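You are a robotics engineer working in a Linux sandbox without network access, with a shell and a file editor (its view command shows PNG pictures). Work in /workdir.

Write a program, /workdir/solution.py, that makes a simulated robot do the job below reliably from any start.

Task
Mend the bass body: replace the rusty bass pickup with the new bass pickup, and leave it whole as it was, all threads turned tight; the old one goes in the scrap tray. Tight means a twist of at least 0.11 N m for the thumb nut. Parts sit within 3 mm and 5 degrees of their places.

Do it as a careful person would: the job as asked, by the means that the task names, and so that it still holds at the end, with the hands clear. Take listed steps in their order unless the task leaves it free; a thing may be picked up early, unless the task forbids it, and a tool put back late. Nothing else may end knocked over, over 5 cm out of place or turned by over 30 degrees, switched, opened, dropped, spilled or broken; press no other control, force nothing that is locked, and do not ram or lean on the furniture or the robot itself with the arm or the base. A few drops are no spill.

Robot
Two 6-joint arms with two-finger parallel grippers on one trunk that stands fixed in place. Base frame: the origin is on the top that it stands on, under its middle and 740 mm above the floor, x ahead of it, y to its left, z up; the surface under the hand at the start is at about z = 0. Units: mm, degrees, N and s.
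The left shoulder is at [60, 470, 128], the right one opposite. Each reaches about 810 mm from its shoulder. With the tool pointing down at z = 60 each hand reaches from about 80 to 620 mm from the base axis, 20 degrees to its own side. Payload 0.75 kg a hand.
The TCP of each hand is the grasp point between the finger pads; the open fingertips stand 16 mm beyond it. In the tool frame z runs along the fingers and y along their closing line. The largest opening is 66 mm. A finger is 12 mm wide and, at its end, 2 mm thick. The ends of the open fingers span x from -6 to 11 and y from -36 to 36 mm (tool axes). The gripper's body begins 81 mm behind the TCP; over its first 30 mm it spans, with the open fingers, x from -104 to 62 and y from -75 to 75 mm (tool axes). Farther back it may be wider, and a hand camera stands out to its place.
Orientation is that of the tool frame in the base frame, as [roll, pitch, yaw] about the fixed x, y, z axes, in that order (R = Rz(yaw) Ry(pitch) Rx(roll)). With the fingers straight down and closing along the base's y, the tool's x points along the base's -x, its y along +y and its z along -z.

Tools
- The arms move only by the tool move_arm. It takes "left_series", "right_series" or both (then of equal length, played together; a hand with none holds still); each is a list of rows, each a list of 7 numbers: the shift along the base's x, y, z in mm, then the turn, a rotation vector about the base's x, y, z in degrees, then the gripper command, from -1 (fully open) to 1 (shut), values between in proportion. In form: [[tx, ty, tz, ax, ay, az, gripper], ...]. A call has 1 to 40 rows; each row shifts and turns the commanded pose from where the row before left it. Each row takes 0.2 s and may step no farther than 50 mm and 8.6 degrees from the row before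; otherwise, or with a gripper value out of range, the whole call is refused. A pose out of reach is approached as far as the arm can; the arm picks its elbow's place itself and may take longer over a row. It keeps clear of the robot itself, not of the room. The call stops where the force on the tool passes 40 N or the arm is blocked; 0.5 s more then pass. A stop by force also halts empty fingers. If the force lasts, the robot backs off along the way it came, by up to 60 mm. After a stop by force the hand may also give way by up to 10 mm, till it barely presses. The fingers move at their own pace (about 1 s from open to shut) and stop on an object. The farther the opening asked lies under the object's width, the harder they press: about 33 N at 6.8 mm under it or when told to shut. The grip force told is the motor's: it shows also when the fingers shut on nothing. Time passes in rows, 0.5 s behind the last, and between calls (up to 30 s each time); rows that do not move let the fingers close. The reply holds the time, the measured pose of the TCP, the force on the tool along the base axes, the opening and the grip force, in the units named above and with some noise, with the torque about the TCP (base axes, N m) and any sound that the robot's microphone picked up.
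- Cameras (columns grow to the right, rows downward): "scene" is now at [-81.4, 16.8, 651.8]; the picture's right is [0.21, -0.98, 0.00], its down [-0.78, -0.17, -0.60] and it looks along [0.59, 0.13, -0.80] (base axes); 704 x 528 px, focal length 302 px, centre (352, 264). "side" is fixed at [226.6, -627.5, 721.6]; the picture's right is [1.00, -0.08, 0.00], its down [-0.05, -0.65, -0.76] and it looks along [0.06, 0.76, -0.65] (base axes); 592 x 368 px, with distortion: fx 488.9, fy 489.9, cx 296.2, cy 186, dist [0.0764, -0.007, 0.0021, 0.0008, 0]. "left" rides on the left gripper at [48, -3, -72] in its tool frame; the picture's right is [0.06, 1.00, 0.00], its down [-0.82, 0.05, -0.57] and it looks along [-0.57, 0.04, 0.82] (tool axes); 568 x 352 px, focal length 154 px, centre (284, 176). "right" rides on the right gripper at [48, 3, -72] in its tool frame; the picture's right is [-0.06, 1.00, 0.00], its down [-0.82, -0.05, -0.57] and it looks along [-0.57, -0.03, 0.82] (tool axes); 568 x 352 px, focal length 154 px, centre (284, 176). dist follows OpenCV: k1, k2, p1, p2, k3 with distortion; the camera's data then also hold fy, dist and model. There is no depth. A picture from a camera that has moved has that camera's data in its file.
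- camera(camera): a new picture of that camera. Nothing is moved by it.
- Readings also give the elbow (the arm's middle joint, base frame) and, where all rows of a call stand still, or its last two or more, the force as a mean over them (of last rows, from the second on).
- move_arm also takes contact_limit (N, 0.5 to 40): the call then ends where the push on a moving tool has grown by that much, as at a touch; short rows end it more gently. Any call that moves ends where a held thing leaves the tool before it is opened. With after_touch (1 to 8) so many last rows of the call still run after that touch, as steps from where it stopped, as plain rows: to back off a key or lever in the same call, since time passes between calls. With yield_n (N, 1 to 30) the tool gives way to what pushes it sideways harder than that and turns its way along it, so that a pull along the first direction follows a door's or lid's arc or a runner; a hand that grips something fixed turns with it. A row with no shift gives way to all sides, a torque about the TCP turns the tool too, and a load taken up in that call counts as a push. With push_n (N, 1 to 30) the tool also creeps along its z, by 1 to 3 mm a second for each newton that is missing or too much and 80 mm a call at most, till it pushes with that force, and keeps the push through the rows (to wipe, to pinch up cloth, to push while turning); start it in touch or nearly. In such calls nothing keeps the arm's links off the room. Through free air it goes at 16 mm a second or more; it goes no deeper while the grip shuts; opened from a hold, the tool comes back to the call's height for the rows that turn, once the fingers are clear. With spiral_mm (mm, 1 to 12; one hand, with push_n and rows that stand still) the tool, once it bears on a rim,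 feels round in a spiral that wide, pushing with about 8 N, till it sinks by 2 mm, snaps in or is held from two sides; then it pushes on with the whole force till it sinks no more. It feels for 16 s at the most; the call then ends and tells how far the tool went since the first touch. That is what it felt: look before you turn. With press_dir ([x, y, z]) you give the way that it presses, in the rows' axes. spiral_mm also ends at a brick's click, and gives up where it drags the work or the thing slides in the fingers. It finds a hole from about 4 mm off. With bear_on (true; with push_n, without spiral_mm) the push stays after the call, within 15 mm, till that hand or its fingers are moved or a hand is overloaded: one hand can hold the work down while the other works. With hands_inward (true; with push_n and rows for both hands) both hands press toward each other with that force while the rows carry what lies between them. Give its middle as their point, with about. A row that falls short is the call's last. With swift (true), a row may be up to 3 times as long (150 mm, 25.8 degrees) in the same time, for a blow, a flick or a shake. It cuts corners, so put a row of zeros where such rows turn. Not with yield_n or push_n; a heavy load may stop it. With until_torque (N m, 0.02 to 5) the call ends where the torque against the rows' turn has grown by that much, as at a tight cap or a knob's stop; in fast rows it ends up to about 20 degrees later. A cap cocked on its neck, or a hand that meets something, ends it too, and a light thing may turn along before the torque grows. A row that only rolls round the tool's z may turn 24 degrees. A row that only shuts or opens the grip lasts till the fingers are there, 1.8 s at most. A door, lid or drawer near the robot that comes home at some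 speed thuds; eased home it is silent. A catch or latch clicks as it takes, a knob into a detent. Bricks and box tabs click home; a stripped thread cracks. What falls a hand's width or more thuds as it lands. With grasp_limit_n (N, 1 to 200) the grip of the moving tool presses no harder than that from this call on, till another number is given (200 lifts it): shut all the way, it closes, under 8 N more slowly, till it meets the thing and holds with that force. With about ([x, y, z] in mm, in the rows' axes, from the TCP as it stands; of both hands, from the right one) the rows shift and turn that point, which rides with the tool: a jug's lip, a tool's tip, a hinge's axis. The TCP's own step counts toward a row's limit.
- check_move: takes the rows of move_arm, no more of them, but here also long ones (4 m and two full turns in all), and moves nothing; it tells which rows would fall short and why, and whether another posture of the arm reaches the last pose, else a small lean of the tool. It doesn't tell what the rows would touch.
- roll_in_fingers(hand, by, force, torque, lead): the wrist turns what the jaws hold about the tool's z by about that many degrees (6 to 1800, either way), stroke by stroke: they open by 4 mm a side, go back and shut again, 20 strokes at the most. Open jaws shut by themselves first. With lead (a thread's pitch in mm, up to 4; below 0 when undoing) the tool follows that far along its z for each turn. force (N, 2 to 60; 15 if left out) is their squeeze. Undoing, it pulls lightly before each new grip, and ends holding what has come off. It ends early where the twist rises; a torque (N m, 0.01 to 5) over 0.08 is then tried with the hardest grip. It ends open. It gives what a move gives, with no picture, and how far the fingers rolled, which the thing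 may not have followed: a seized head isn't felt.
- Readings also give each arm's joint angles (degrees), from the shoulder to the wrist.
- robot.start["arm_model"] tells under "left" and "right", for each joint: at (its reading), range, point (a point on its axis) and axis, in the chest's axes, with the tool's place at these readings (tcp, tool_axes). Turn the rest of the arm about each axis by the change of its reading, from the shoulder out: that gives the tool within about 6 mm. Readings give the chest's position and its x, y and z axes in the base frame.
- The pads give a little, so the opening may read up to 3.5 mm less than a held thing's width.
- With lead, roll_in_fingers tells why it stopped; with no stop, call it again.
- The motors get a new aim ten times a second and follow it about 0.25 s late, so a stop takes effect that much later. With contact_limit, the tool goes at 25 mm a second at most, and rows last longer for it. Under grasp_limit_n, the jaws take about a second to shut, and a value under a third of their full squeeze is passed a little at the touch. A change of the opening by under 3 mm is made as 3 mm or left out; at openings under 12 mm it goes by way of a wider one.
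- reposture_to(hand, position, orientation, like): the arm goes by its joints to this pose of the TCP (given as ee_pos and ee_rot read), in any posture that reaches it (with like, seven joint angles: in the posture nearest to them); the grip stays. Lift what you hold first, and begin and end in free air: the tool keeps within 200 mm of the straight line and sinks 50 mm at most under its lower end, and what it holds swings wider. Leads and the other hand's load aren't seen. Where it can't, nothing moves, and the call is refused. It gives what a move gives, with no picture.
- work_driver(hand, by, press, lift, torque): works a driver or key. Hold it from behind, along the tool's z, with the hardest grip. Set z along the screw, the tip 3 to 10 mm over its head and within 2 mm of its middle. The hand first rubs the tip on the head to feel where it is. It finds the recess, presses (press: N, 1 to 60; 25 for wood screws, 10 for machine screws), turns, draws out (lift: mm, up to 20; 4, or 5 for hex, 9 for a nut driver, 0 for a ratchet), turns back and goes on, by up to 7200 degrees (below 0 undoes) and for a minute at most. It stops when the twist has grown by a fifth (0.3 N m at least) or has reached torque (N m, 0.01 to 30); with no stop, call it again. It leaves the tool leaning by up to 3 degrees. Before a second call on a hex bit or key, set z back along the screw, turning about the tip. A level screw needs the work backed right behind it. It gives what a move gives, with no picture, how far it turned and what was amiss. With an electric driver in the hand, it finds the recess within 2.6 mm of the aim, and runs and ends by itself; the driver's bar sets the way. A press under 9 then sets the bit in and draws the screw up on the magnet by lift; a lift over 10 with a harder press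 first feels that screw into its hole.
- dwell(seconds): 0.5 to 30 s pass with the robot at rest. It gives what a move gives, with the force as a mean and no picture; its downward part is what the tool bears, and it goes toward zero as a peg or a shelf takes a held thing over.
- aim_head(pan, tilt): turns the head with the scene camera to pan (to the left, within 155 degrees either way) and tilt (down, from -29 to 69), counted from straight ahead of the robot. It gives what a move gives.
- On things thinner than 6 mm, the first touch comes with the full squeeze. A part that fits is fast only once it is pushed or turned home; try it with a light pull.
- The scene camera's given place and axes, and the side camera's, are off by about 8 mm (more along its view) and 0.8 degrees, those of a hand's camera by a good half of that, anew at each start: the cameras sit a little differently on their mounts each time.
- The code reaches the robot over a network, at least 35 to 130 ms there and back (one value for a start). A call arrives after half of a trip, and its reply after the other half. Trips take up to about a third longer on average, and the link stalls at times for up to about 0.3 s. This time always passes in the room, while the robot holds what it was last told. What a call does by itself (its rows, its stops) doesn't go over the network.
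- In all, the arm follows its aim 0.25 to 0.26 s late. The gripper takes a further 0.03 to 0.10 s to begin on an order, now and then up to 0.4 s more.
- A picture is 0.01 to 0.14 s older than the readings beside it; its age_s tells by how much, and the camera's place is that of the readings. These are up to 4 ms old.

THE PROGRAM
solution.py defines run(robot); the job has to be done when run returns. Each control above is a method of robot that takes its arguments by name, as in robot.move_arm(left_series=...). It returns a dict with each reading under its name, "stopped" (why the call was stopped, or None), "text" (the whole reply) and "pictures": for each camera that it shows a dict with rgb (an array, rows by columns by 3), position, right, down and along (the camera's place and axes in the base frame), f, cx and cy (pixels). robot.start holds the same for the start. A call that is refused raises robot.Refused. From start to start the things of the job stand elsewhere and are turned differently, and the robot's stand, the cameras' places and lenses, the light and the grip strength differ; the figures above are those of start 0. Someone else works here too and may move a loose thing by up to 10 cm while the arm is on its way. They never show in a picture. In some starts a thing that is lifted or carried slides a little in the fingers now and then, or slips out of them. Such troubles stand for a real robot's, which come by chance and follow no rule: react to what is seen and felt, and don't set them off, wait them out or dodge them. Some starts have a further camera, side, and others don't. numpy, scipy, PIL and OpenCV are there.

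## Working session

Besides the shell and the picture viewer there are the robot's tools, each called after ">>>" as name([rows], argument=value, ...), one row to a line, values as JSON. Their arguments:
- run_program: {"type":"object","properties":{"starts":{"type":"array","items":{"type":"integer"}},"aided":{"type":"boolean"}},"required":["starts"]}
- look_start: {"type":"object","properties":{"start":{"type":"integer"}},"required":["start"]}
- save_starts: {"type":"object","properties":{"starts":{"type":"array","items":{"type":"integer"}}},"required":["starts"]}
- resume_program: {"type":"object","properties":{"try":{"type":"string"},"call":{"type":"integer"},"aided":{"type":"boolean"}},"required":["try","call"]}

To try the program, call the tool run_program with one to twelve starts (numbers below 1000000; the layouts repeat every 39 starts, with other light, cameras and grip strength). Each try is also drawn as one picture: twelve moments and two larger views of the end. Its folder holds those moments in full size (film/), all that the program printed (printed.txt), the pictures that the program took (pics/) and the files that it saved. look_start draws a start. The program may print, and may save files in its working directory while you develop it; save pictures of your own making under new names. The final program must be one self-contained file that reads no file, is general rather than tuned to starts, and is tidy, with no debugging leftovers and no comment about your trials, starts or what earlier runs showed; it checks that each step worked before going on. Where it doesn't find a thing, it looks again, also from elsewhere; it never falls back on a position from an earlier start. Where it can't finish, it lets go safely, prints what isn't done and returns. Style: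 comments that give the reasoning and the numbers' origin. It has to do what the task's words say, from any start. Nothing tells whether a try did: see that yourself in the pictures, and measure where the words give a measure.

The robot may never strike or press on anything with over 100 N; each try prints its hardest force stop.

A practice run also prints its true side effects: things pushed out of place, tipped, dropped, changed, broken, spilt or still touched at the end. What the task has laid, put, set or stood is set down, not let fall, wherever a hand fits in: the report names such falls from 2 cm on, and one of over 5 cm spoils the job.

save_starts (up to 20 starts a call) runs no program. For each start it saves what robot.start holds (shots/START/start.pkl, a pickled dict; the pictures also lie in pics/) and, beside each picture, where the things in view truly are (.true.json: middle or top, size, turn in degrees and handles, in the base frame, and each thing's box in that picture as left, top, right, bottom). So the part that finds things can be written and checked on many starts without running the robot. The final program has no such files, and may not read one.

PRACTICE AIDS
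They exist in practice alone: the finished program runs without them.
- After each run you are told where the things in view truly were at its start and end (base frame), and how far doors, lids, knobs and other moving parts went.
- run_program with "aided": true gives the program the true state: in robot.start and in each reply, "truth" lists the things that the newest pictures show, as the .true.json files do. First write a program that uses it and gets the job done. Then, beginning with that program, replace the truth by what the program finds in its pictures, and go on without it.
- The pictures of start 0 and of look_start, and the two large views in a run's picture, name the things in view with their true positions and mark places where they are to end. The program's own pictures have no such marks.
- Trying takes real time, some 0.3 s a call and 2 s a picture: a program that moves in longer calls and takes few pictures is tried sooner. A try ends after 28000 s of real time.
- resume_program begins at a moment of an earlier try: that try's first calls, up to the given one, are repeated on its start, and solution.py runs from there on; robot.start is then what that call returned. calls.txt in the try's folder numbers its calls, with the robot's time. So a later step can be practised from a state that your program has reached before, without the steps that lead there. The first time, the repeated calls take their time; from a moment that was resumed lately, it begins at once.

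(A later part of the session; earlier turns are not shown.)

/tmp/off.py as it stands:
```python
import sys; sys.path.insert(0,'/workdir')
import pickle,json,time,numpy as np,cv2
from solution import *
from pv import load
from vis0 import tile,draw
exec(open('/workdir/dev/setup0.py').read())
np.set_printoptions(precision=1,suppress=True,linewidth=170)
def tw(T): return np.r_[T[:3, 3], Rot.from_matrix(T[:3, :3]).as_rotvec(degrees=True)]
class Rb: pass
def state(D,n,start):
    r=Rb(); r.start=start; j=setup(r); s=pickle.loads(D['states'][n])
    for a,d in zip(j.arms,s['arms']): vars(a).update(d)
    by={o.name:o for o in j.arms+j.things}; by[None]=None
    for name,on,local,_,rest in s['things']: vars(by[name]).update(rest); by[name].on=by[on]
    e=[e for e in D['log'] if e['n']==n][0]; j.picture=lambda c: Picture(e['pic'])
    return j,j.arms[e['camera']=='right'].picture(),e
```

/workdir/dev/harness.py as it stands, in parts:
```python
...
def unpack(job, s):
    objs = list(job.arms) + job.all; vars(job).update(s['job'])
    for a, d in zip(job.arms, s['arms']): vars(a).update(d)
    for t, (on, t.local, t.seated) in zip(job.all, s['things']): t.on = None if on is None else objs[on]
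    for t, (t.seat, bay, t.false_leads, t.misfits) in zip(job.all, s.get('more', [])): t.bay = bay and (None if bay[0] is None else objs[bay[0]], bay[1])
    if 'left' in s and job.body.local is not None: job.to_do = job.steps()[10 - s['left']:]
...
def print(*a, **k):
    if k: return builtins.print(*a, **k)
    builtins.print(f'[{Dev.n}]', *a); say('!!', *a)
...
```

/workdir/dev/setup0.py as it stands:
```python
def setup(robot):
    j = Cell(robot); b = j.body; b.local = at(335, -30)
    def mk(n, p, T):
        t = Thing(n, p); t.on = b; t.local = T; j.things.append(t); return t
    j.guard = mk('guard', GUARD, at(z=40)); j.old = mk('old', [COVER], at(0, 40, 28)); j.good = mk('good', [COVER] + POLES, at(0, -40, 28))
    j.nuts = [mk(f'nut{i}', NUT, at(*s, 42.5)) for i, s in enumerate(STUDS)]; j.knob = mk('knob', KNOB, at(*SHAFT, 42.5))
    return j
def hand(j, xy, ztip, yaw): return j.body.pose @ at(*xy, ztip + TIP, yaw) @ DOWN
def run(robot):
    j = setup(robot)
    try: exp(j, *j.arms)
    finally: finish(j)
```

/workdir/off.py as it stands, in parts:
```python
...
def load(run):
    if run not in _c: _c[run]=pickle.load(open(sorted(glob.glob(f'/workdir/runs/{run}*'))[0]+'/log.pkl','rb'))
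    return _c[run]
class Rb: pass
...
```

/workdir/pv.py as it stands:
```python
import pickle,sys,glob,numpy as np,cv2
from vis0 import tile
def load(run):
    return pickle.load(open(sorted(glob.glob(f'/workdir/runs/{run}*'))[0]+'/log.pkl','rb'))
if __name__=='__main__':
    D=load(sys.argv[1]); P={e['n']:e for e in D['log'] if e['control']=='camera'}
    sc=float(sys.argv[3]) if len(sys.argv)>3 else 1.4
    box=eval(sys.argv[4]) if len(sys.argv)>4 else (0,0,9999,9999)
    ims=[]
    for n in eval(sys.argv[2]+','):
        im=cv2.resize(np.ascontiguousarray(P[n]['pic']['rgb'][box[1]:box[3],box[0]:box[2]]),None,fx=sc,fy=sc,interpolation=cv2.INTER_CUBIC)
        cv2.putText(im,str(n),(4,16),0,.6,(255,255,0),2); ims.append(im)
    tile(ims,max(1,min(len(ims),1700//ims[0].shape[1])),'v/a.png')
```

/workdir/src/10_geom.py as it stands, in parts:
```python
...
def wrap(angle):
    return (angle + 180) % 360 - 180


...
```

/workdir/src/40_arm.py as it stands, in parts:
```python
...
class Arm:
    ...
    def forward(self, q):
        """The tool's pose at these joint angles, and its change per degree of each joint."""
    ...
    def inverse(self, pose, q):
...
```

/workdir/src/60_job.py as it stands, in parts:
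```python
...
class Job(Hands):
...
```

```bash
cd /workdir; cat src/10_geom.py src/20_parts.py
```

```text
"""Replace the rusty pickup of a bass body, and put the body together again.

The knob, the two thumb nuts and the pickguard come off, the pickups are changed, and all goes
back in reverse. The parts have under a millimetre of play and the hands are read some
millimetres off, so every fine move is taken from what the hand's camera sees of the body.
"""
import itertools

import cv2
import numpy as np
from scipy.interpolate import CubicSpline
from scipy.spatial.transform import Rotation as Rot

inv, norm = np.linalg.inv, np.linalg.norm


class Mishap(Exception):
    """Something went amiss that another try may mend."""


class Trouble(Exception):
    """A step cannot be done."""


# --------------------------------------------------------------------------
# Poses: 4 x 4 matrices, in mm and degrees
# --------------------------------------------------------------------------

def twist(x):
    """The pose that shifts by x[:3] and turns by the rotation vector x[3:]."""
    T = np.eye(4)
    T[:3, :3] = cv2.Rodrigues(np.radians(np.asarray(x[3:6], float)))[0]
    T[:3, 3] = x[:3]
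    return T


def at(x=0.0, y=0.0, z=0.0, yaw=0.0):
    return twist([x, y, z, 0, 0, yaw])


def apart(A, B):
    """The shift and turn, in base axes, that take pose B to pose A."""
    turn = Rot.from_matrix(A[:3, :3] @ B[:3, :3].T).as_rotvec(degrees=True)
    return np.r_[A[:3, 3] - B[:3, 3], turn]


def nudged(T, x):
    """Pose T shifted, and turned about its own origin, in base axes."""
    N = twist([0, 0, 0, *x[3:]]) @ T
    N[:3, 3] = T[:3, 3] + x[:3]
    return N


def carry(T, points):
    return np.asarray(points, float) @ T[:3, :3].T + T[:3, 3]


def yaw_of(T):
    return np.degrees(np.arctan2(T[1, 0], T[0, 0]))


def level(T, z):
    """Pose T laid flat at height z."""
    return at(*T[:2, 3], z, yaw_of(T))


def aside(A, B):
    """How far two poses lie apart, as seen from above."""
    return norm(A[:2, 3] - B[:2, 3])


def wrap(angle):
    return (angle + 180) % 360 - 180


def unit(v):
    return v / (norm(v, axis=-1, keepdims=True) + 1e-12)


DOWN = np.diag([-1.0, 1.0, -1.0, 1.0])   # fingers down, closing along y, camera toward -x


# --------------------------------------------------------------------------
# Shapes that are looked for in the pictures
# --------------------------------------------------------------------------

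def rect(x, y, dx, dy):
    return np.array([[-1, -1], [1, -1], [1, 1], [-1, 1]]) * [dx / 2, dy / 2] + [x, y]


def ring(x, y, r, n=24):
    a = np.arange(n) * 2 * np.pi / n
    return np.c_[x + r * np.cos(a), y + r * np.sin(a)]


def curve(points, n):
    """A smooth closed curve through the points, as n corners."""
    p = np.reshape(points, (-1, 2))
    p = np.vstack([p, p[:1]])
    return CubicSpline(np.linspace(0, 1, len(p)), p, bc_type="periodic")(np.arange(n) / n)


def pick(image, uv):
    """The image's values at the pixels nearest to uv."""
    col = np.clip(np.round(uv[..., 0]), 0, image.shape[1] - 1).astype(int)
    row = np.clip(np.round(uv[..., 1]), 0, image.shape[0] - 1).astype(int)
    return image[row, col]


class Prism:
    """An anticlockwise polygon drawn up from z0 to z1 and grown by `rounded` all round.

    `step` is the mix of red, green and blue that rises across its outline going outward (zeros:
    any change; None: the prism only hides things). Without `foot`, the lower edge isn't used.
    """

    def __init__(self, corners, z0, z1, step, rounded=0.0, foot=True, hides=True, spacing=3.0, holes=()):
        self.corners = np.asarray(corners, float)
        self.z0, self.z1, self.step = z0, z1, step
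        self.rounded, self.foot, self.hides, self.spacing = rounded, foot, hides, spacing
        # The distance from the polygon, in cells of half a millimetre.
        self.origin = self.corners.min(0) - 20
        cells = [np.int32(np.round((p - self.origin) * 2)) for p in (self.corners, *holes)]
        plan = np.ones(cells[0].max(0)[::-1] + 40, np.uint8)
        cv2.fillPoly(plan, cells[:1], 0)
        cv2.fillPoly(plan, cells[1:], 1)
        self.plan = cv2.distanceTransform(plan, cv2.DIST_L2, 5) / 2
        self.sides = np.roll(self.corners, -1, 0) - self.corners
        count = np.maximum(1, np.round(norm(self.sides, axis=1) / spacing)).astype(int)
        side_of = np.repeat(np.arange(len(count)), count)
        along = np.concatenate([(np.arange(n) + 0.5) / n for n in count])
        marks = self.corners[side_of] + along[:, None] * self.sides[side_of]
        solid = self.distance(marks) < 1 - rounded
        self.marks, self.side_of = marks[solid], side_of[solid]

    def distance(self, points):
        return pick(self.plan, (points[..., :2] - self.origin) * 2) - self.rounded

    def outline(self, eye):
        """Points and tangents of the outline as seen from `eye`, which is above the prism."""
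        to_eye = eye[:2] - self.corners
        facing = self.sides[:, 1] * to_eye[:, 0] - self.sides[:, 0] * to_eye[:, 1] > 0
        low = facing[self.side_of]
        keep = ~low | self.foot
        points = [np.c_[self.marks, np.where(low, self.z0, self.z1)][keep]]
        tangents = [np.c_[unit(self.sides)[self.side_of], np.zeros(len(low))][keep]]
        n = int((self.z1 - self.z0) / self.spacing)
        for i in np.flatnonzero(facing != np.roll(facing, 1)) if n else ():
            z = self.z0 + (np.arange(n) + 0.5) / n * (self.z1 - self.z0)
            points.append(np.c_[np.tile(self.corners[i], (n, 1)), z])
            tangents.append(np.tile([0, 0, -1.0 if facing[i] else 1.0], (n, 1)))
        points, tangents = np.vstack(points), np.vstack(tangents)
        return points + self.rounded * unit(np.cross(tangents, eye - points)), tangents

    def covers(self, eye, points, margin=1.5):
        """Which points lie behind this prism, or nearly so, as seen from `eye`."""
        hidden = np.zeros(points.shape[:-1], bool)
        way = eye - points
        for z in np.linspace(self.z0, self.z1 + self.rounded, 2 + int((self.z1 - self.z0) / 3)):
            t = (z - points[..., 2]) / np.maximum(way[..., 2], 1e-3)
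            near = self.distance(points + t[..., None] * way) < margin
            hidden |= near & (z > points[..., 2] + 0.5) & (t < 1)
        return hidden


class Sign:
    """A part's top, `z` above its underside, as a pattern to be searched for over a wide area.

    `tone` mixes the logarithms of red, green, blue and the brightest of them, which makes it proof
    against the light's strength and colour. `patches` are polygons with their tone, amid a `margin` of 0.
    The pattern repeats after a turn of `period` degrees and is drawn in cells of `cell` mm.
    """

    def __init__(self, tone, z, patches, margin, period, cell):
        self.tone, self.z, self.cell = np.float32(tone), z, cell
        self.radius = norm(patches[0][0], axis=1).max()
        half, self.patterns = int((self.radius + margin) / cell) + 1, []
        for yaw in np.arange(0, period, 7.5):
            tones, area = np.zeros((2, 8 * half + 4, 8 * half + 4), np.float32)   # four times as fine
            for corners, value in patches:
                cells = np.int32(np.round(corners @ at(yaw=yaw)[:2, :2].T * 4 / cell + 4 * half + 1.5))
                cv2.fillPoly(tones, [cells], value)
                cv2.fillPoly(area, [cells], 1)
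                cv2.polylines(area, [cells], True, 1, int(8 * margin / cell) + 1)
            tones, area = (cv2.resize(a, None, fx=0.25, fy=0.25, interpolation=cv2.INTER_AREA)
                           for a in (tones, area))
            self.patterns.append((yaw, tones, area / area.sum()))

# --------------------------------------------------------------------------
# The parts. Their sizes are measured on hand-camera pictures from many sides.
# The body's frame lies on the table, midway between the pickups, y toward the
# bridge. Every other part's frame lies in the middle of its underside.
# --------------------------------------------------------------------------

DARK, BRIGHT, ANY = [1 / 3] * 3, [-1 / 3] * 3, [0, 0, 0]
TEAL, ON_TEAL, BRASS, RED = [0.8, -0.8, 0], [-1, 0, 0], [-0.3, 0, 1], [-0.5, 1, 0]

BODY_TOP, CAVITY_FLOOR, GUARD_THICK = 40.0, 28.0, 2.5
GUARD_TOP = BODY_TOP + GUARD_THICK
CAVITIES = [(0, 40), (0, -40)]
STUDS = [(68.1, 81.1), (-72.0, -77.2)]
SHAFT = (-82.1, 73.0)
REST = (66.1, -3.0)             # the thumb rest on the pickguard, its only handle
STUD_TOP, SHAFT_TOP, PICKUP_TOP = 50.0, 56.0, 55.0
THREAD_TOP, PITCH = 47.6, 0.8   # a nut slips this far down its stud before the thread begins
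POCKET, POCKET_FLOOR = (0, -130), 28.0      # where the neck would sit
TRAY_FLOOR = 4.0
# Small parts wait on the body's flat top, 10 mm or more from its edge and from the pickguard.
KNOB_BAY, NUT_BAYS = (-60, 138), [(72, 135), (90, -138)]

BODY_LINE = [
    -42.3, 174.4, -68.0, 165.7, -92.1, 153.2, -112.1, 135.9, -123.9, 112.6, -126.1, 85.6,
    -124.1, 59.6, -117.1, 34.5, -107.4, 12.4, -102.4, -6.4, -101.2, -27.5, -102.6, -53.4,
    -106.1, -76.6, -109.1, -94.1, -106.4, -108.0, -99.6, -119.2, -89.4, -126.3, -73.9, -120.8,
    -55.5, -118.1, -38.8, -122.0, -20.9, -119.0, 0.9, -123.5, 24.4, -125.6, 43.4, -129.3,
    57.3, -136.2, 70.0, -146.3, 83.1, -156.4, 90.9, -162.8, 94.3, -163.6, 102.2, -158.8,
    107.8, -149.1, 111.2, -133.1, 109.0, -111.4, 105.1, -89.5, 98.7, -67.7, 92.3, -43.3,
    92.5, -15.3, 98.1, 13.6, 106.7, 40.7, 118.0, 63.7, 126.0, 85.3, 126.4, 109.2,
    120.0, 132.9, 109.3, 150.2, 95.8, 161.4, 77.7, 169.4, 53.8, 174.5, 29.7, 177.6,
    8.7, 179.0, -15.3, 178.5]
GUARD_LINE = [
    -106.6, 56.2, -103.9, 42.8, -101.2, 29.3, -97.6, 16.2, -93.4, 3.1, -90.1, -10.4,
    -89.1, -24.3, -90.1, -38.1, -91.4, -51.8, -91.4, -65.4, -90.3, -79.0, -87.3, -92.3,
    -77.0, -101.5, -63.3, -102.8, -49.8, -101.8, -37.0, -96.9, -23.6, -94.3, -9.9, -94.5,
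    3.9, -94.3, 17.6, -94.5, 31.1, -95.8, 39.2, -106.8, 50.4, -115.3, 63.3, -120.6,
    77.2, -117.9, 84.0, -104.7, 86.0, -91.0, 86.8, -77.2, 85.8, -63.5, 83.5, -49.9,
    81.4, -36.4, 80.6, -22.8, 81.2, -9.2, 82.5, 4.2, 84.0, 17.6, 85.2, 31.2,
    86.4, 44.9, 88.2, 58.5, 88.3, 72.3, 84.1, 85.1, 75.2, 94.0, 63.9, 99.7,
    50.6, 101.7, 36.8, 100.6, 23.4, 97.8, 9.9, 95.3, -3.6, 94.6, -16.9, 95.9,
    -30.2, 98.2, -43.8, 100.5, -57.6, 101.4, -70.9, 100.0, -83.7, 96.3, -95.6, 90.1,
    -103.8, 81.5, -107.5, 69.7]


def dot(corners, z, step):
    """A flat mark that hides nothing."""
    return Prism(corners, z, z, step, hides=False)


WINDOWS = [rect(*c, 76, 36) for c in CAVITIES]
BODY = [Prism(curve(BODY_LINE, 200), 5.8, 34.4, TEAL, rounded=5.6, spacing=9, holes=[rect(*POCKET, 71, 73)]),
        Prism(rect(0, 142.4, 71.7, 50), 41.5, 42.1, ON_TEAL),                   # bridge plate
        Prism(rect(0, 165, 72, 6), 42, 55, None),                               # its back wall
        Prism(rect(0, 134, 68, 12), 42, 51, None),                              # its saddles
        Prism(ring(-88.1, 127.0, 7.7, 6), 42, 42, ON_TEAL),                     # jack
        dot(ring(-88.1, 127.0, 2.9, 10), 42, DARK)] + [dot(rect(*c, 93.6, 35.6), BODY_TOP, DARK) for c in CAVITIES]
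GUARD = [Prism(curve(GUARD_LINE, 224), GUARD_THICK, GUARD_THICK, ON_TEAL, spacing=9, holes=WINDOWS),
         Prism(rect(*REST, 11, 54.7), 3.4, 16.4, DARK)] + [dot(w, GUARD_THICK, DARK) for w in WINDOWS]
PICKUP = [Prism(rect(0, 0, 70.2, 30.2), 2, 23.8, DARK, rounded=2, foot=False),  # cover
          Prism(rect(0, 0, 92, 34), 0, 11.3, DARK)]                             # flange
POLES = [dot(ring(x, 0, 4.85, 10), 26.9, BRIGHT) for x in (-27, -9, 9, 27)]
NUT = [Prism(ring(0, 0, 9.55), 0.3, 10.5, BRASS), dot(ring(0, 0, 2.5, 10), 11, [0.5, 0.5, 0])]
KNOB = [Prism(ring(0, 0, 10.5), 0.4, 18.4, ANY), dot(ring(0, 0, 10.2), 18.4, ANY)]
TRAY = [Prism(rect(0, 0, 108, 128), 1, 24, RED, spacing=6, hides=False)]

GREY, LIGHT = [1 / 3, 1 / 3, 1 / 3, 0], [0, 0, 0, 1]
BASS_SIGN = Sign([-1, 1.5, -0.5, 0], 35, [(curve(BODY_LINE, 80), 1), (curve(GUARD_LINE, 80), 0.2)], 25, 360, 6)
GUARD_SIGN = Sign(GREY, GUARD_THICK, [(curve(GUARD_LINE, 80), 1), (rect(*REST, 11, 55), -1)]
                  + [(w, 0) for w in WINDOWS], 15, 360, 4)
TRAY_SIGN = Sign([1, -1, 0, 0], 18, [(rect(0, 0, 110, 130), 1)], 20, 180, 4)
NEW_SIGN = Sign(GREY, 26.5, [(rect(0, 0, 74, 34), -1)] + [(p.corners, 0.3) for p in POLES], 2, 180, 2)
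OLD_SIGN = Sign(LIGHT, 20, [(rect(0, 0, 80, 34), -1)], 10, 180, 2)
NUT_SIGN = Sign([0.5, 0.5, -1, 0], 9, [(ring(0, 0, 10), 1)], 6, 1, 1.5)
KNOB_SIGN = Sign([1, -1, 0, 0], 19, [(ring(0, 0, 10.5), 1)], 6, 1, 1.5)

# Straight edges of one finger in the tool frame, y counted from the jaw's face;
# the other finger is its mirror image. The last figure is the number of marks.
FINGER_EDGES = [
    (18.52, 24.40, -35.32, 8.69, 2.82, 14.34, 16), (4.95, -0.14, 15.96, -1.74, -0.22, 15.59, 6),
    (-2.34, 0.07, 13.59, -25.03, 6.33, -49.11, 16), (6.87, 5.14, -28.67, 9.39, 6.16, -41.05, 6),
    (9.67, 6.18, -42.96, 16.88, 7.14, -50.70, 6), (15.18, 7.55, -55.65, 4.17, 7.45, -55.64, 6)]
FINGER_SHADE = [(6.5, 0, 16.5), (-3.4, 0, 16), (-26, 6.6, -52), (-26, 8, -70), (22, 60, -62),
                (23, 60, -42), (23, 30, -42), (18.5, 24.4, -35.3)]
TIP = 16.0                      # the fingertips beyond the TCP
WIDEST = 66.0


class Thing:
    """A part, with its pose in the frame of what bears it: the table (None), a part or an arm.

    The fingertips take it at `hold`, in its own frame, and the jaws then read `width`.
    A `seated` part is at its `seat` on the body; any other may have been moved since it was seen.
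    While it is off, it waits at its `bay`: a support and a pose on that.
    """

    def __init__(self, name, prisms, sign, hold=None, width=0.0, seat=None, bay=None):
        self.name, self.prisms, self.sign, self.hold, self.width = name, prisms, sign, hold, width
        self.seat, self.bay = seat, bay
        self.height = max(p.z1 + p.rounded for p in prisms)
        self.round = len(sign.patterns) == 1
        self.on, self.local, self.seated = None, None, False
        self.false_leads = []       # places where it seemed to be, but not on a closer look
        self.misfits = 0            # how often it wouldn't go in

    @property
    def pose(self):
        return self.local if self.on is None else self.on.pose @ self.local

    def put(self, pose, on, seated=False):
        self.on, self.seated = on, seated
        self.local = pose if on is None else inv(on.pose) @ pose
```

```bash
cd /workdir; cat src/30_vision.py; cat dev/harness.py; cat dev/none.py dev/r.py; cat tr.sh; cat aimd.py; cat sagfit.py
```

```text
# --------------------------------------------------------------------------
# Seeing: outlines of known shapes are fitted to the edges in a picture
# --------------------------------------------------------------------------

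class Picture:
    def __init__(self, data):
        self.rgb = np.asarray(data["rgb"], np.float32)
        self.f, self.centre = data["f"], np.array([data["cx"], data["cy"]]) - 0.5
        self.pose = at(*data["position"])
        axes = np.array([data["right"], data["down"], data["along"]]).T
        self.pose[:3, :3] = Rot.from_matrix(axes).as_matrix()
        self.masked = np.zeros(self.rgb.shape[:2], np.uint8)
        self.sure = False       # the bass in it has told the camera's pose
        self.amiss = False      # the bass should show in it, and doesn't

    def project(self, points):
        p = carry(inv(self.pose), points)
        return p[..., :2] / np.maximum(p[..., 2:], 0.5) * self.f + self.centre

    def shows(self, uv):
        size = np.array(self.masked.shape[::-1])
        return (uv > 3).all(-1) & (uv < size - 4).all(-1) & (pick(self.masked, uv) == 0)

    def marks(self, points, tangents):
        """Where outline points fall in the picture, and which way is outward there."""
        uv = self.project(points)
        along = unit(self.project(points + 0.05 * tangents) - uv)
        return uv, along[..., ::-1] * [-1, 1]

    def edges(self, uv, outward, steps, reach):
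        """How far outward of each mark its edge lies (px), and how strong that edge is."""
        s = np.arange(-reach - 1.5, reach + 1.51, 0.5)
        profile = 0
        for aside in (-1, 0, 1):
            grid = (uv + aside * outward[:, ::-1] * [1, -1])[:, None] + s[:, None] * outward[:, None]
            profile = profile + cv2.remap(self.rgb, grid.astype(np.float32), None, cv2.INTER_CUBIC,
                                          borderMode=cv2.BORDER_REPLICATE) / 3
        slope = (profile[:, 4:] + profile[:, 3:-1] - profile[:, 1:-3] - profile[:, :-4]) / 2
        rise = rises(slope, steps[:, None])
        before, here, after, s = rise[:, :-2], rise[:, 1:-1], rise[:, 2:], s[3:-3]
        merit = np.sqrt(np.maximum(here, 0)) * ((here >= before) & (here > after))
        best = np.arange(len(uv)), (merit * np.exp(-0.5 * (s / reach) ** 2)).argmax(1)
        a, b, c, found = before[best], here[best], after[best], merit[best] > 0
        return s[best[1]] + found * 0.25 * (a - c) / np.minimum(a - 2 * b + c, -1e-6), b * found

    def fit(self, outline, pivot, sigma, reaches):
        """The motion of an outline about `pivot` that lays it on the picture's edges.

        `outline(motion)` gives the points, tangents and steps in view after a motion; `sigma` says
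        how far each of the six parts of the motion may be expected to go. Returns the motion and,
        for each mark, whether it then lies on an edge.
        """
        x, hits, back = np.zeros(6), np.zeros(0, bool), inv(pivot)
        stiff = 1 / np.maximum(sigma, 1e-3) ** 2
        for reach in reaches:
            motion = pivot @ twist(x) @ back
            points, tangents, steps = outline(motion)
            if len(points) < 6:
                return motion, np.zeros(0, bool)
            uv, outward = self.marks(points, tangents)
            offset, strength = self.edges(uv, outward, steps, reach)
            local = carry(back @ inv(motion), points)
            # Grain makes edges of up to some 6 levels; from 25 on an edge is sure.
            trust = np.clip((strength - 6) / 19, 0, 1)

            def miss(x):
                return ((self.project(carry(pivot @ twist(x), local)) - uv) * outward).sum(1) - offset

            slopes = np.array([(miss(x + 0.01 * e) - miss(x)) * 100 for e in np.eye(6)]).T
            for scale in np.array([0.8, 0.5, 0.3, 0.25]) * reach:
                r = miss(x)
                w = trust / (1 + (r / scale) ** 2) ** 2 / (0.15 * reach) ** 2
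                x = x - np.linalg.solve(slopes.T * w @ slopes + np.diag(stiff),
                                        slopes.T @ (w * r) + stiff * x)
            hits = (np.abs(miss(x)) < 0.9) & (strength > 9)
        return pivot @ twist(x) @ back, hits

    def outline(self, things, others, motion):
        """The marks of `things` after `motion` that neither they nor `others` hide."""
        solids = [(t, p, motion @ t.pose) for t in things for p in t.prisms]
        screens = solids + [(t, p, t.pose) for t in others if t not in things for p in t.prisms]
        screens = [(t, p, inv(T)) for t, p, T in screens if p.hides]
        eye, found = self.pose[:3, 3], []
        for thing, prism, T in solids:
            if prism.step is None:
                continue
            points, tangents = prism.outline(carry(inv(T), eye))
            points, tangents = carry(T, points), tangents @ T[:3, :3].T
            seen = self.shows(self.project(points))
            for owner, screen, back in screens:
                if screen is not prism and seen.any():
                    seen &= ~screen.covers(carry(back, eye), carry(back, points))
            found.append(np.c_[points, tangents, np.tile(prism.step, (len(seen), 1))][seen])
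        return np.hsplit(np.vstack(found), 3)

    def fit_things(self, things, others, pivot, sigma, reaches):
        return self.fit(lambda motion: self.outline(things, others, motion), pivot, sigma, reaches)

    def merits(self, points, tangents, steps, blur):
        """A rough measure of how well each of many sets of marks lies on edges."""
        soft = cv2.GaussianBlur(self.rgb, (0, 0), blur)
        uv, outward = self.marks(points, tangents)
        rise = rises(pick(soft, uv + 1.5 * blur * outward) - pick(soft, uv - 1.5 * blur * outward), steps)
        return (np.clip(rise, -50, 50) * self.shows(uv)).mean(-1)

    def from_above(self, centre, z, half, cell):
        """The plane at height z around `centre`: its points, their colours and which are seen."""
        ticks = np.arange(-half, half + cell, cell)
        x, y = np.meshgrid(centre[0] + ticks, centre[1] + ticks)
        points = np.dstack([x, y, np.full_like(x, z)])
        uv = self.project(points)
        return points, cv2.remap(self.rgb, uv.astype(np.float32), None, cv2.INTER_LINEAR), self.shows(uv)

    def search(self, sign, centre, floor, half, screens=()):
        """The four likeliest poses of a part that lies on `floor` near `centre`, with their scores."""
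        points, colours, seen = self.from_above(centre, floor + sign.z, half + sign.radius, sign.cell)
        for thing in screens:
            back = inv(thing.pose)
            for prism in thing.prisms:
                if prism.hides:
                    seen &= ~prism.covers(carry(back, self.pose[:3, 3]), carry(back, points), 3)
        seen = np.float32(seen)
        tones, scores = np.log(np.dstack([colours, colours.max(2)]) + 10) @ sign.tone * seen, []
        for _, pattern, area in sign.patterns:
            sums = [cv2.filter2D(image, -1, kernel * area, borderType=cv2.BORDER_CONSTANT) for image, kernel in (
                (seen, 1), (seen, pattern), (seen, pattern ** 2), (tones, 1), (tones ** 2, 1), (tones, pattern))]
            p, pp, t, tt, pt = sums[1:] / np.maximum(sums[0], 0.01)
            # The correlation over what is seen. It is damped where little is seen, and where the
            # tone varies by less than light and shade make it.
            spreads = (np.abs(pp - p * p) + 0.02) * (np.abs(tt - t * t) + 0.15 ** 2)
            scores.append((pt - p * t) / np.sqrt(spreads) * np.clip(sums[0] / 0.6, 0, 1))
        best, turn, found = np.max(scores, 0), np.argmax(scores, 0), []
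        for _ in range(4):
            cell = np.unravel_index(best.argmax(), best.shape)
            found.append((best[cell], at(*points[cell][:2], floor, sign.patterns[turn[cell]][0])))
            best[norm(points - points[cell], axis=2) < sign.radius] = -1
        return found


def rises(change, steps):
    return np.where(np.any(steps, -1), (change * steps).sum(-1), np.sqrt((change ** 2).mean(-1)))


def share(hits):
    return hits.mean() if len(hits) else 0.0


def find_mount(picture, tool, gap):
    """Where a hand's camera sits in the tool frame, by the fingers in its picture; None if unsure.

    The mount is off by up to a centimetre, which is several times the play of the parts.
    """
    points, tangents = [], []
    for side, (*ends, n) in itertools.product((1, -1), FINGER_EDGES):
        a, b = (np.reshape(ends, (2, 3)) + [0, gap / 2, 0]) * [1, side, 1]
        points.append(np.linspace(a, b, n))
        tangents.append(np.tile(unit(b - a) * side, (n, 1)))
    points, tangents = carry(tool, np.vstack(points)), np.vstack(tangents) @ tool[:3, :3].T
    steps, shift = np.tile(DARK, (len(points), 1)), np.zeros(3)
    for pitch, n, blur in ((2.5, 6, 4.0), (1.0, 3, 2.0), (0.4, 2, 1.0)):
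        shifts = shift + pitch * np.array(list(itertools.product(range(-n, n + 1), repeat=3)))
        shift = shifts[picture.merits(points + shifts[:, None], tangents, steps, blur).argmax()]
    # A black shape looks 0.3 px thinner than it is, as the brightness scale isn't linear.
    to_eye = picture.pose[:3, 3] - points - shift
    points = points + shift + (0.3 / picture.f * (to_eye @ picture.pose[:3, 2])[:, None]
                               * unit(np.cross(tangents, to_eye)))
    motion, hits = picture.fit(lambda M: (carry(M, points), tangents @ M[:3, :3].T, steps),
                               picture.pose, [3, 3, 3, 0.4, 0.4, 0.4], (4, 3, 2, 2))
    return inv(motion @ at(*shift) @ tool) @ picture.pose if share(hits) > 0.8 else None


# ---- DEV HARNESS ----
import traceback, pickle, os, sys, glob, builtins
np.set_printoptions(precision=1, suppress=True, linewidth=200)
class Dev:
    n = 0; log = []; states = {}; truth = None; out = None; t = 0
def say(*a): print(*a, file=Dev.out, flush=True)
def tw(T): return np.r_[T[:3, 3], Rot.from_matrix(T[:3, :3]).as_rotvec(degrees=True)]
def fm(v, d=1): return ' '.join(f'{x:.{d}f}'.replace('-0.0', '0.0') for x in v)
def tipstr(job, arm):
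    B = inv(job.body.pose) if job.body.local is not None else np.eye(4)
    T = B @ (arm.load.pose if arm.load else arm.pose @ at(z=TIP) @ DOWN)
    return f"{'*' if arm.load else ''}[{fm(T[:3, 3])}|{fm(np.r_[np.degrees(T[:2, 2]), yaw_of(T)])}]"
SKIP = ('left_', 'right_', 'chest', 'head pan', 't:', 'left joints', 'right joints')
_call, _picture, _look, _refit, _cand, _ft, _attempt = Cell.call, Cell.picture, Cell.look, Cell.refit, Cell.candidates, Picture.fit_things, Hands.attempt
def snapshot(job):
    objs = list(job.arms) + job.all; ref = lambda o: None if o is None else objs.index(o)
    return dict(arms=[{k: v for k, v in vars(a).items() if k != 'cell'} for a in job.arms],
                job={k: v for k, v in vars(job).items() if k in ('doubt', 'heard')},
                things=[(ref(t.on), t.local, t.seated) for t in job.all],
                more=[(t.seat, t.bay and (ref(t.bay[0]), t.bay[1]), t.false_leads, t.misfits) for t in job.all], left=len(getattr(job, 'to_do', [])))
def unpack(job, s):
    objs = list(job.arms) + job.all; vars(job).update(s['job'])
    for a, d in zip(job.arms, s['arms']): vars(a).update(d)
    for t, (on, t.local, t.seated) in zip(job.all, s['things']): t.on = None if on is None else objs[on]
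    for t, (t.seat, bay, t.false_leads, t.misfits) in zip(job.all, s.get('more', [])): t.bay = bay and (None if bay[0] is None else objs[bay[0]], bay[1])
    if 'left' in s and job.body.local is not None: job.to_do = job.steps()[10 - s['left']:]
def who():
    f = [f.name for f in traceback.extract_stack()[:-2] if f.name not in ('play', 'move', 'aim_at', 'dlook', '<genexpr>')]
    return '.'.join(f[-2:])
def dcall(self, control, **a):
    Dev.states[Dev.n] = pickle.dumps(snapshot(self))
    hook = globals().get('hook')
    r = hook(self, control, a) if hook else None
    if r is None: r = _call(self, control, **a)
    Dev.n += 1; Dev.t = r['t']
    h = a.get('hand') or ('left' if 'left_series' in a else 'right'); arm = self.arms[h == 'right']
    extra = ' | '.join(l for l in r['text'].split('\n') if not l.startswith(SKIP)).replace('; the commanded pose is now the measured one', '!')
    say(f"{Dev.n} {h[0].upper()} {who()} {tipstr(self, arm)} F[{fm(arm.force, 0)}] M{arm.torque} g{arm.gap} {extra}")
    Dev.log.append(dict(n=Dev.n, control=control, a=a, r={k: v for k, v in r.items() if k != 'pictures'}))
    return r
def dpicture(self, camera):
    Dev.states[Dev.n] = pickle.dumps(snapshot(self))
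    r = self.robot.camera(camera=camera); Dev.n += 1; Dev.truth = r.get('truth')
    Dev.log.append(dict(n=Dev.n, control='camera', camera=camera, pic=r['pictures'][camera], truth=Dev.truth))
    return Picture(r['pictures'][camera])
def dlook(self, arm):
    Dev.hits = ''; before = inv(self.body.pose) @ arm.pose @ at(z=TIP); p = _look(self, arm)
    say(f"{Dev.n}   look [{fm(apart(inv(self.body.pose) @ arm.pose @ at(z=TIP), before))}]{Dev.hits} {'' if p.sure else 'UNSURE'}")
    return p
def dft(self, things, *a, **k):
    m, h = _ft(self, things, *a, **k); Dev.hits += f' {h.sum()}/{len(h)}'
    return m, h
def drefit(self, thing, picture, *a):
    Dev.hits = ''; before = thing.pose; ok = _refit(self, thing, picture, *a)
    say(f"{Dev.n}   refit {thing.name} [{fm(apart(thing.pose, before))}]{Dev.hits} {'' if ok else 'FAILED'}")
    return ok
def dcand(self, thing, *a, **k):
    c = _cand(self, thing, *a, **k); say(f"{Dev.n}   cand {thing.name}", *[f'[{fm(p[:3, 3], 0)} {yaw_of(p):.0f}]' for p in c[:4]]); return c
def dattempt(self, arm, step, *a):
    say('==', Dev.n, f'({10 - len(self.to_do)},', step.__name__)
    try: return _attempt(self, arm, step, *a)
    except Exception: say(traceback.format_exc()); raise
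def print(*a, **k):
    if k: return builtins.print(*a, **k)
    builtins.print(f'[{Dev.n}]', *a); say('!!', *a)
Dev.hits = ''; Dev.marks = []
Cell.call, Cell.picture, Cell.look, Cell.refit, Cell.candidates, Picture.fit_things, Hands.attempt = dcall, dpicture, dlook, drefit, dcand, dft, dattempt
def restore(job, run, n):
    D = pickle.load(open(sorted(glob.glob(f'/workdir/runs/{run}*'))[0] + '/log.pkl', 'rb'))
    unpack(job, pickle.loads(D['states'][n])); Dev.n = n
    job.robot.start.setdefault('pictures', {})['scene'] = D['start']['pictures']['scene']
    for a in job.arms: a.take(job.robot.start)
_run, _init = run, Cell.__init__
def dinit(self, robot): _init(self, robot); Dev.job = self
Cell.__init__ = dinit
def run(robot):
    Dev.out = open('trace.txt', 'w'); Dev.n = 0; Dev.log = []; Dev.states = {}; Dev.marks = []
    try:
        if 'exp' in globals(): j = Job(robot); exp(j, *j.arms)
        else: _run(robot)
    except Exception as e:
        say(traceback.format_exc()); print('CRASH', repr(e))
    finally:
        Dev.states[Dev.n] = pickle.dumps(snapshot(Dev.job)); None
        pickle.dump(dict(log=Dev.log, states=Dev.states, start=robot.start), open('log.pkl', 'wb'))

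def exp(j,L,R):
    restore(j,'028_start0',244); j.work()
#!/bin/sh
# tr.sh RUN_startS from to [width] [grep]
awk -v a=$2 -v b=$3 '{ if ($1+0>0) n=$1; else if ($1=="==") n=$2 } n>=a && n<=b' /workdir/runs/$1/trace.txt | sed 's/stopped in row/row/; s/the right tool went since the first touch/went/; s/the left tool went since the first touch/went/; s/ (left hand)//; s/ (right hand)//; s/row .: it sank and bears again, or is held from two sides/SANK/; s/ M-\?0\.0[0-9]* / /; s/\[0.0 0.0 0.0 0.0 0.0 0.0\]/[]/; s/ 0.0 0.0 0.0\]/]/' | grep -E "${5:-.}" | cut -c1-${4:-150}
from off import *
import builtins
np.set_printoptions(precision=1,suppress=True,linewidth=200)
run,name,a0,a1=sys.argv[1],sys.argv[2],int(sys.argv[3]),int(sys.argv[4])
D=load(run); r=Rb(); r.start=D['start']; j=Job(r); ai=name=='right'
for e in D['log']:
    if e['control']!='move_arm' or name+'_series' not in e['a'] or e['n'] not in D['states'] or not a0<=e['n']<=a1: continue
    unpack(j,pickle.loads(D['states'][e['n']])); a=j.arms[ai]
    builtins.print(e['n'],'q',a.q.round(),'aim-read',apart(a.aim,a.read),'sag',a.sag,'R' if 'reach' in e['r']['text'] else '')
from off import *
import builtins,re
np.set_printoptions(precision=2,suppress=True,linewidth=200)
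def data(run,name):
    D=load(run); r=Rb(); r.start=D['start']; j=Job(r); ai=name=='right'; rows=[]; qp=None; side=np.zeros(6)
    tr={int(l.split()[0]):l.split()[2] for l in open(f'runs/{run}/trace.txt') if re.match(r'\d+ [LR] ',l)}
    for e in D['log']:
        if e['control']!='move_arm' or name+'_series' not in e['a'] or e['n'] not in D['states']: continue
        if 'commanded' in e['r']['text'] or 'push_n' in e['a']: break
        s=pickle.loads(D['states'][e['n']]); s.pop('left',None); unpack(j,s); a=j.arms[ai]
        qa=a.inverse(a.aim,a.q); T,J=a.forward(a.q)
        dq=wrap(a.q-qp) if qp is not None else np.zeros(6); qp=a.q
        free=tr[e['n']].split('.')[-1] in('go',)
        com=T@at(x=-20,z=-90); Jc=J.copy(); Jc[:3]+=np.radians(np.cross(J[3:].T,com[:3,3]-T[:3,3])).T
        m={'new pickup':1,'rusty pickup':1,'pickguard':.5}.get(a.load.name if a.load else '',0)
        if free: rows.append(np.r_[wrap(qa-a.q),dq,np.degrees(Jc[2])/1000,m,a.side,e['n']])
    return np.array(rows)
if __name__=='__main__':
  for run in ['028_start4','028_start11','028_start25','027_start2','027_start5']:
    for name in ('left','right'):
        R=data(run,name); out=[]
        for k in (0,1,2,4):
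            ok=np.abs(R[:,6+k])>0.5; y=R[ok,k]; s=np.sign(R[ok,6+k]); g=R[ok,12+k]; m=R[ok,18]
            if ok.sum()<6: out.append('-'); continue
            A=np.c_[np.ones(len(y)),s,g-g.mean(),m*g]; c=np.linalg.lstsq(A,y,rcond=None)[0]
            out.append(f'j{k} n{ok.sum()} {c} sd {(y-STICK[k]*s).std():.2f}>{(y-A@c).std():.2f}')
        builtins.print(run[4:],name[0],' | '.join(out[1:]))
```

```bash
cd /workdir; cat off.py | head -40; cat > aimfit.py <<'E'
from off import *
import builtins,re
np.set_printoptions(precision=2,suppress=True,linewidth=200)
def data(run,name):
    D=load(run); r=Rb(); r.start=D['start']; j=Job(r); ai=name=='right'; rows=[]
    for e in D['log']:
        if e['control']!='move_arm' or name+'_series' not in e['a'] or e['n'] not in D['states']: continue
        if 'commanded' in e['r']['text'] or 'push_n' in e['a']: break
        s=pickle.loads(D['states'][e['n']]); s.pop('left',None); unpack(j,s); a=j.arms[ai]
        qa=a.inverse(a.aim,a.q); T,J=a.forward(a.q)
        F=np.array(e['r'][name+'_ft_force']); M=np.array(e['r'][name+'_wrist_torque'])
        tau=-(np.degrees(J[:3]).T@F/1000+J[3:].T@M)
        m={'new pickup':1,'rusty pickup':1,'pickguard':.5}.get(a.load.name if a.load else '',0)
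        rows.append(np.r_[wrap(qa-a.q),tau,np.degrees(J[2])/1000,m,e['n']])
    return np.array(rows)
if __name__=='__main__':
  for run in ['028_start4','028_start11','028_start25','028_start7','027_start2','027_start5']:
    for name in ('left','right'):
        R=data(run,name); out=[]
        for k in range(5):
            y=R[:,k]; A=np.c_[np.ones(len(y)),R[:,6+k]]
            if k==1: A=np.c_[A,R[:,13]+.4]
            c=np.linalg.lstsq(A,y,rcond=None)[0]
            out.append(f'{c} {y.std():.2f}>{(y-A@c).std():.2f}')
        builtins.print(run[4:],name[0],len(R),' | '.join(out))
E
python3 aimfit.py
```

```text
"""offline: rebuild job state + picture n of a run.  j,arm,P = state('024_start0',310)"""
import sys; sys.path.insert(0,'/workdir')
import pickle,glob,numpy as np,cv2
import solution as S
from solution import *
from vis0 import tile
Dev.out=sys.stdout
_c={}
def load(run):
    if run not in _c: _c[run]=pickle.load(open(sorted(glob.glob(f'/workdir/runs/{run}*'))[0]+'/log.pkl','rb'))
    return _c[run]
class Rb: pass
def state(run,n):
    D=load(run); r=Rb(); r.start=D['start']; j=Job(r)
    e=[e for e in D['log'] if e['n']==n][0]
    unpack(j,pickle.loads(D['states'][n-1])); Dev.n=n
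    r.camera=lambda camera: dict(pictures={camera:e['pic']},truth=e.get('truth'))
    if e['camera']=='scene': return j,None,j.picture('scene')
    arm=j.arms[e['camera']=='right']
    return j,arm,j.look(arm)
def show(j,P,things=None,scale=2,box=None):
    im=cv2.resize(np.uint8(P.rgb),None,fx=scale,fy=scale,interpolation=cv2.INTER_CUBIC)
    pts,_,_=P.outline(things or j.things,j.things,np.eye(4))
    for u,v in (P.project(pts)+.5)*scale: cv2.circle(im,(int(u),int(v)),1,(0,255,0),-1)
    if box: im=im[int(box[1]*scale):int(box[3]*scale),int(box[0]*scale):int(box[2]*scale)]
    return np.ascontiguousarray(im)
start4 l 175 [-0.01  0.03] 0.17>0.17 | [-0.2   0.35  4.5 ] 1.03>0.76 | [-0.03  0.14] 0.76>0.74 | [ 0.08 -0.01] 0.13>0.13 | [-0.92 -0.07] 0.56>0.56
start4 r 121 [0.03 0.18] 0.14>0.13 | [0.28 0.28 3.74] 0.81>0.59 | [0.38 0.15] 0.47>0.39 | [0.1  0.26] 0.32>0.31 | [-1.73  0.14] 0.33>0.32
start11 l 224 [0.12 0.1 ] 0.18>0.18 | [-0.62  0.19  5.13] 0.93>0.76 | [0.45 0.27] 0.89>0.81 | [0.13 0.14] 0.12>0.11 | [-0.86 -0.08] 0.42>0.42
start11 r 148 [-0.18  0.17] 0.18>0.18 | [0.15 0.3  3.16] 0.72>0.51 | [0.57 0.13] 0.47>0.44 | [0.14 0.13] 0.34>0.34 | [-1.96  0.14] 0.37>0.37
start25 l 238 [-0.11  0.12] 0.22>0.22 | [-0.86  0.31  3.17] 0.83>0.61 | [0.41 0.09] 0.58>0.57 | [-0.02  0.31] 0.15>0.14 | [-0.75  0.09] 0.41>0.40
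start25 r 132 [0.33 0.08] 0.27>0.27 | [-0.75  0.29  4.32] 0.86>0.55 | [0.98 0.12] 0.52>0.48 | [0.02 0.09] 0.21>0.21 | [-1.48  0.19] 0.49>0.47
start7 l 241 [-0.11  0.09] 0.19>0.18 | [-0.5   0.17  4.49] 1.10>0.99 | [0.35 0.38] 1.85>1.78 | [-0.03 -0.28] 0.24>0.24 | [-1.   -0.05] 0.99>0.99
start7 r 116 [ 0.03 -0.06] 0.21>0.21 | [0.49 0.3  1.97] 0.71>0.52 | [-0.48  0.19] 0.47>0.39 | [0.27 0.49] 0.34>0.33 | [-1.24  0.  ] 0.39>0.39
start2 l 134 [-0.11  0.08] 0.17>0.17 | [-0.92  0.25  5.1 ] 0.94>0.59 | [1.32 0.15] 0.70>0.66 | [0.13 0.06] 0.22>0.22 | [-1.59 -0.03] 0.45>0.44
start2 r 110 [-0.02  0.21] 0.17>0.16 | [ 0.46  0.27 -2.82] 0.87>0.55 | [-0.49  0.13] 0.65>0.61 | [0.17 0.14] 0.42>0.42 | [-1.34 -0.07] 0.62>0.62
start5 l 139 [-0.05  0.09] 0.15>0.15 | [-0.36  0.26  4.39] 0.93>0.63 | [-0.    0.11] 0.63>0.61 | [ 0.09 -0.15] 0.19>0.19 | [-0.87  0.  ] 0.48>0.48
start5 r 134 [0.01 0.23] 0.24>0.24 | [ 0.55  0.26 -2.69] 0.86>0.60 | [-0.12  0.16] 0.80>0.76 | [0.06 0.33] 0.51>0.51 | [-1.67  0.08] 0.95>0.95
```

```bash
cd /workdir; for r in runs/028_* ; do echo $r; grep -B2 -A2 'feel' $r/trace.txt | cut -c1-230; done | sed 's/stopped in row/row/; s/the right tool went since the first touch/went/; s/the left tool went since the first touch/went/; s/ (left hand)//; s/ (right hand)//; s/row .: it sank and bears again, or is held from two sides/SANK/'
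```

```text
runs/028_start11
366 R fit_in.dip *[-72.7 -76.7 49.4|0.1 0.1 -139.3] F[-1 -3 9] M0.03 g16.7 
367 R fit_in.bear *[-72.6 -76.7 49.4|0.1 0.1 -139.1] F[-0 0 11] M0.03 g16.7 
368 R fit_in.feel *[-72.3 -78.4 48.7|1.0 1.3 -139.5] F[-3 -7 14] M-0.03 g16.7 went: [0.4, -1.1, -0.7]
369 R start_thread.bear *[-72.1 -78.2 48.1|0.9 1.3 -139.4] F[-5 -8 21] M0.0 g16.7 
370 R wind.roll *[-72.8 -78.5 43.4|1.0 1.4 -102.4] F[-2 -6 16] M0.03 g16.4 
--
575 L fit_in.dip *[-83.2 74.5 55.0|0.3 -0.8 -0.3] F[-1 1 5] M-0.01 g20.1 
576 L fit_in.bear *[-83.2 74.5 55.0|0.3 -0.8 -0.3] F[1 -4 8] M-0.02 g20.1 
577 L fit_in.feel *[-81.5 72.1 45.0|0.8 -1.6 -0.6] F[-1 2 0] M0.04 g20.1 went: [2.0, -2.5, -10.1] | SANK!
578 L knob_on.bear *[-81.5 72.0 44.6|0.8 -1.6 -0.6] F[0 -0 12] M-0.04 g20.1 
579 L knob_on.bear *[-81.8 72.3 43.6|0.8 -1.8 -0.6] F[-2 0 16] M-0.04 g20.1 heard: snap
runs/028_start25
354 R fit_in.bear *[-0.5 -1.2 45.5|0.6 1.2 -0.6] F[2 2 3] M0.0 g11.3 
355 R fit_in.bear *[-0.4 -1.2 44.3|0.7 1.3 -0.7] F[1 2 4] M0.02 g11.3 
356 R fit_in.feel *[1.3 0.1 42.6|0.0 1.5 -0.5] F[-4 -7 -2] M-0.05 g11.3 went: [1.2, 2.0, 0.4] | SANK!
357 R fit_in.bear *[0.8 -0.4 39.6|0.2 1.8 -0.3] F[-4 -4 8] M-0.02 g11.3 
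358 R guard_on.bear *[0.6 -0.5 39.8|0.4 2.1 -0.3] F[-4 -6 7] M-0.01 g11.3 
runs/028_start4
351 L fit_in.bear *[-0.4 41.3 35.6|0.0 -0.1 0.2] F[0 0 0] M0.0 g33.3 
352 L fit_in.bear *[-0.6 41.5 35.1|0.1 -0.2 0.1] F[1 -2 1] M0.01 g33.3 
353 L fit_in.feel *[0.4 42.1 27.0|-0.3 -0.3 0.4] F[2 -5 9] M-0.11 g33.3 went: [0.6, 0.6, -0.4]
354 L new_in.bear *[0.5 42.0 27.0|-0.6 0.0 0.4] F[-1 1 13] M-0.03 g33.3 
355 L let_go.jaws [0.9 41.5 42.5|-1.7 0.2 0.0] F[2 -3 1] M-0.01 g49.3 
--
397 R fit_in.bear *[-1.1 -0.1 43.0|1.2 1.3 -0.7] F[-3 -3 1] M-0.02 g11.2 
398 R fit_in.bear *[-1.2 0.0 43.1|1.3 1.3 -0.7] F[-4 -5 5] M0.0 g11.2 
399 R fit_in.feel *[1.8 0.7 42.8|1.6 1.5 -0.1] F[7 13 5] M-0.1 g11.2 went: [3.0, 1.7, -0.7]
400 R fit_in.bear *[1.8 0.7 42.4|1.4 1.2 -0.1] F[1 5 8] M-0.08 g11.2 
401 R guard_on.bear *[1.7 0.7 42.3|1.4 1.2 -0.1] F[6 11 10] M-0.07 g11.2 
--
424 R fit_in.dip *[-71.8 -76.8 49.8|-0.5 -0.4 -136.1] F[-1 -0 9] M0.01 g17.9 
425 R fit_in.bear *[-71.7 -76.7 49.7|-0.5 -0.4 -136.1] F[-0 1 13] M-0.01 g17.9 
426 R fit_in.feel *[-73.4 -76.3 47.3|0.0 0.7 -136.7] F[1 -0 1] M0.02 g17.9 went: [-1.6, 0.9, -2.9] | SANK!
427 R start_thread.bear *[-73.3 -76.4 47.2|0.1 0.6 -136.7] F[1 0 14] M-0.03 g17.9 
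428 R wind.roll *[-73.6 -76.2 45.4|0.5 0.5 -100.0] F[2 1 8] M-0.05 g17.9 
runs/028_start7
335 R fit_in.bear *[-1.6 -0.3 51.2|0.6 0.6 -0.4] F[-0 -1 3] M-0.04 g11.2 
336 R fit_in.bear *[-1.6 -0.2 51.1|0.6 0.6 -0.4] F[-1 0 4] M0.01 g11.2 
337 R fit_in.feel *[1.3 -0.2 42.1|1.2 1.2 -0.5] F[-13 -10 7] M-0.14 g11.2 went: [2.5, 0.7, -0.6]
338 R guard_on.bear *[1.3 -0.2 42.3|1.5 1.4 -0.5] F[-13 -11 18] M-0.08 g11.2 
339 R let_go.jaws [66.0 -2.8 44.4|1.7 2.0 89.9] F[3 2 2] M0.0 g27.0 
--
392 R fit_in.dip *[-69.7 -75.7 50.3|-0.9 -1.3 -142.2] F[-1 -2 5] M0.03 g17.7 
393 R fit_in.bear *[-69.4 -75.5 50.1|-0.9 -1.4 -142.1] F[0 1 11] M-0.02 g17.4 
394 R fit_in.feel *[-73.4 -62.5 43.9|-0.9 -1.1 -142.2] F[0 -1 1] M-0.01 g16.7 went: [-4.2, 13.1, -6.2] | SANK!
395 R start_thread.bear *[-73.2 -62.1 43.7|-1.0 -1.2 -142.1] F[-2 -2 11] M-0.02 g16.7 
396 R wind.roll *[-65.8 -66.4 41.5|-1.2 -0.9 -103.7] F[1 -3 9] M0.05 g16.7 
--
412 R fit_in.dip *[-72.9 -77.2 51.2|0.1 -0.1 -141.3] F[-3 -5 12] M0.02 g16.4 
413 R fit_in.bear *[-72.8 -77.1 51.2|0.1 -0.1 -141.4] F[-1 -1 12] M-0.01 g16.4 
414 R fit_in.feel *[-71.5 -78.0 49.1|0.6 0.2 -140.3] F[1 6 7] M0.03 g16.4 went: [1.6, -0.5, -2.3]
415 R fit_in.bear *[-71.8 -77.9 48.2|0.5 0.3 -140.9] F[1 4 16] M0.03 g16.7 
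416 R start_thread.bear *[-71.8 -77.9 48.1|0.5 0.3 -141.2] F[1 4 19] M0.05 g16.7 
--
637 L fit_in.dip *[-82.7 73.4 54.6|0.1 0.1 0.3] F[-2 2 5] M0.01 g20.1 
638 L fit_in.bear *[-82.6 73.3 54.6|0.0 0.3 0.3] F[0 -1 8] M-0.03 g20.1 
639 L fit_in.feel *[-83.3 72.8 44.1|0.1 -0.4 0.7] F[-0 2 2] M0.04 g20.1 went: [-0.6, -0.9, -10.3] | SANK!
640 L knob_on.bear *[-83.2 72.5 43.7|0.0 -0.3 0.7] F[-0 0 12] M0.02 g20.1 
641 L knob_on.bear *[-83.2 72.5 42.7|0.0 -0.3 0.7] F[0 1 16] M0.0 g20.1 heard: snap
```

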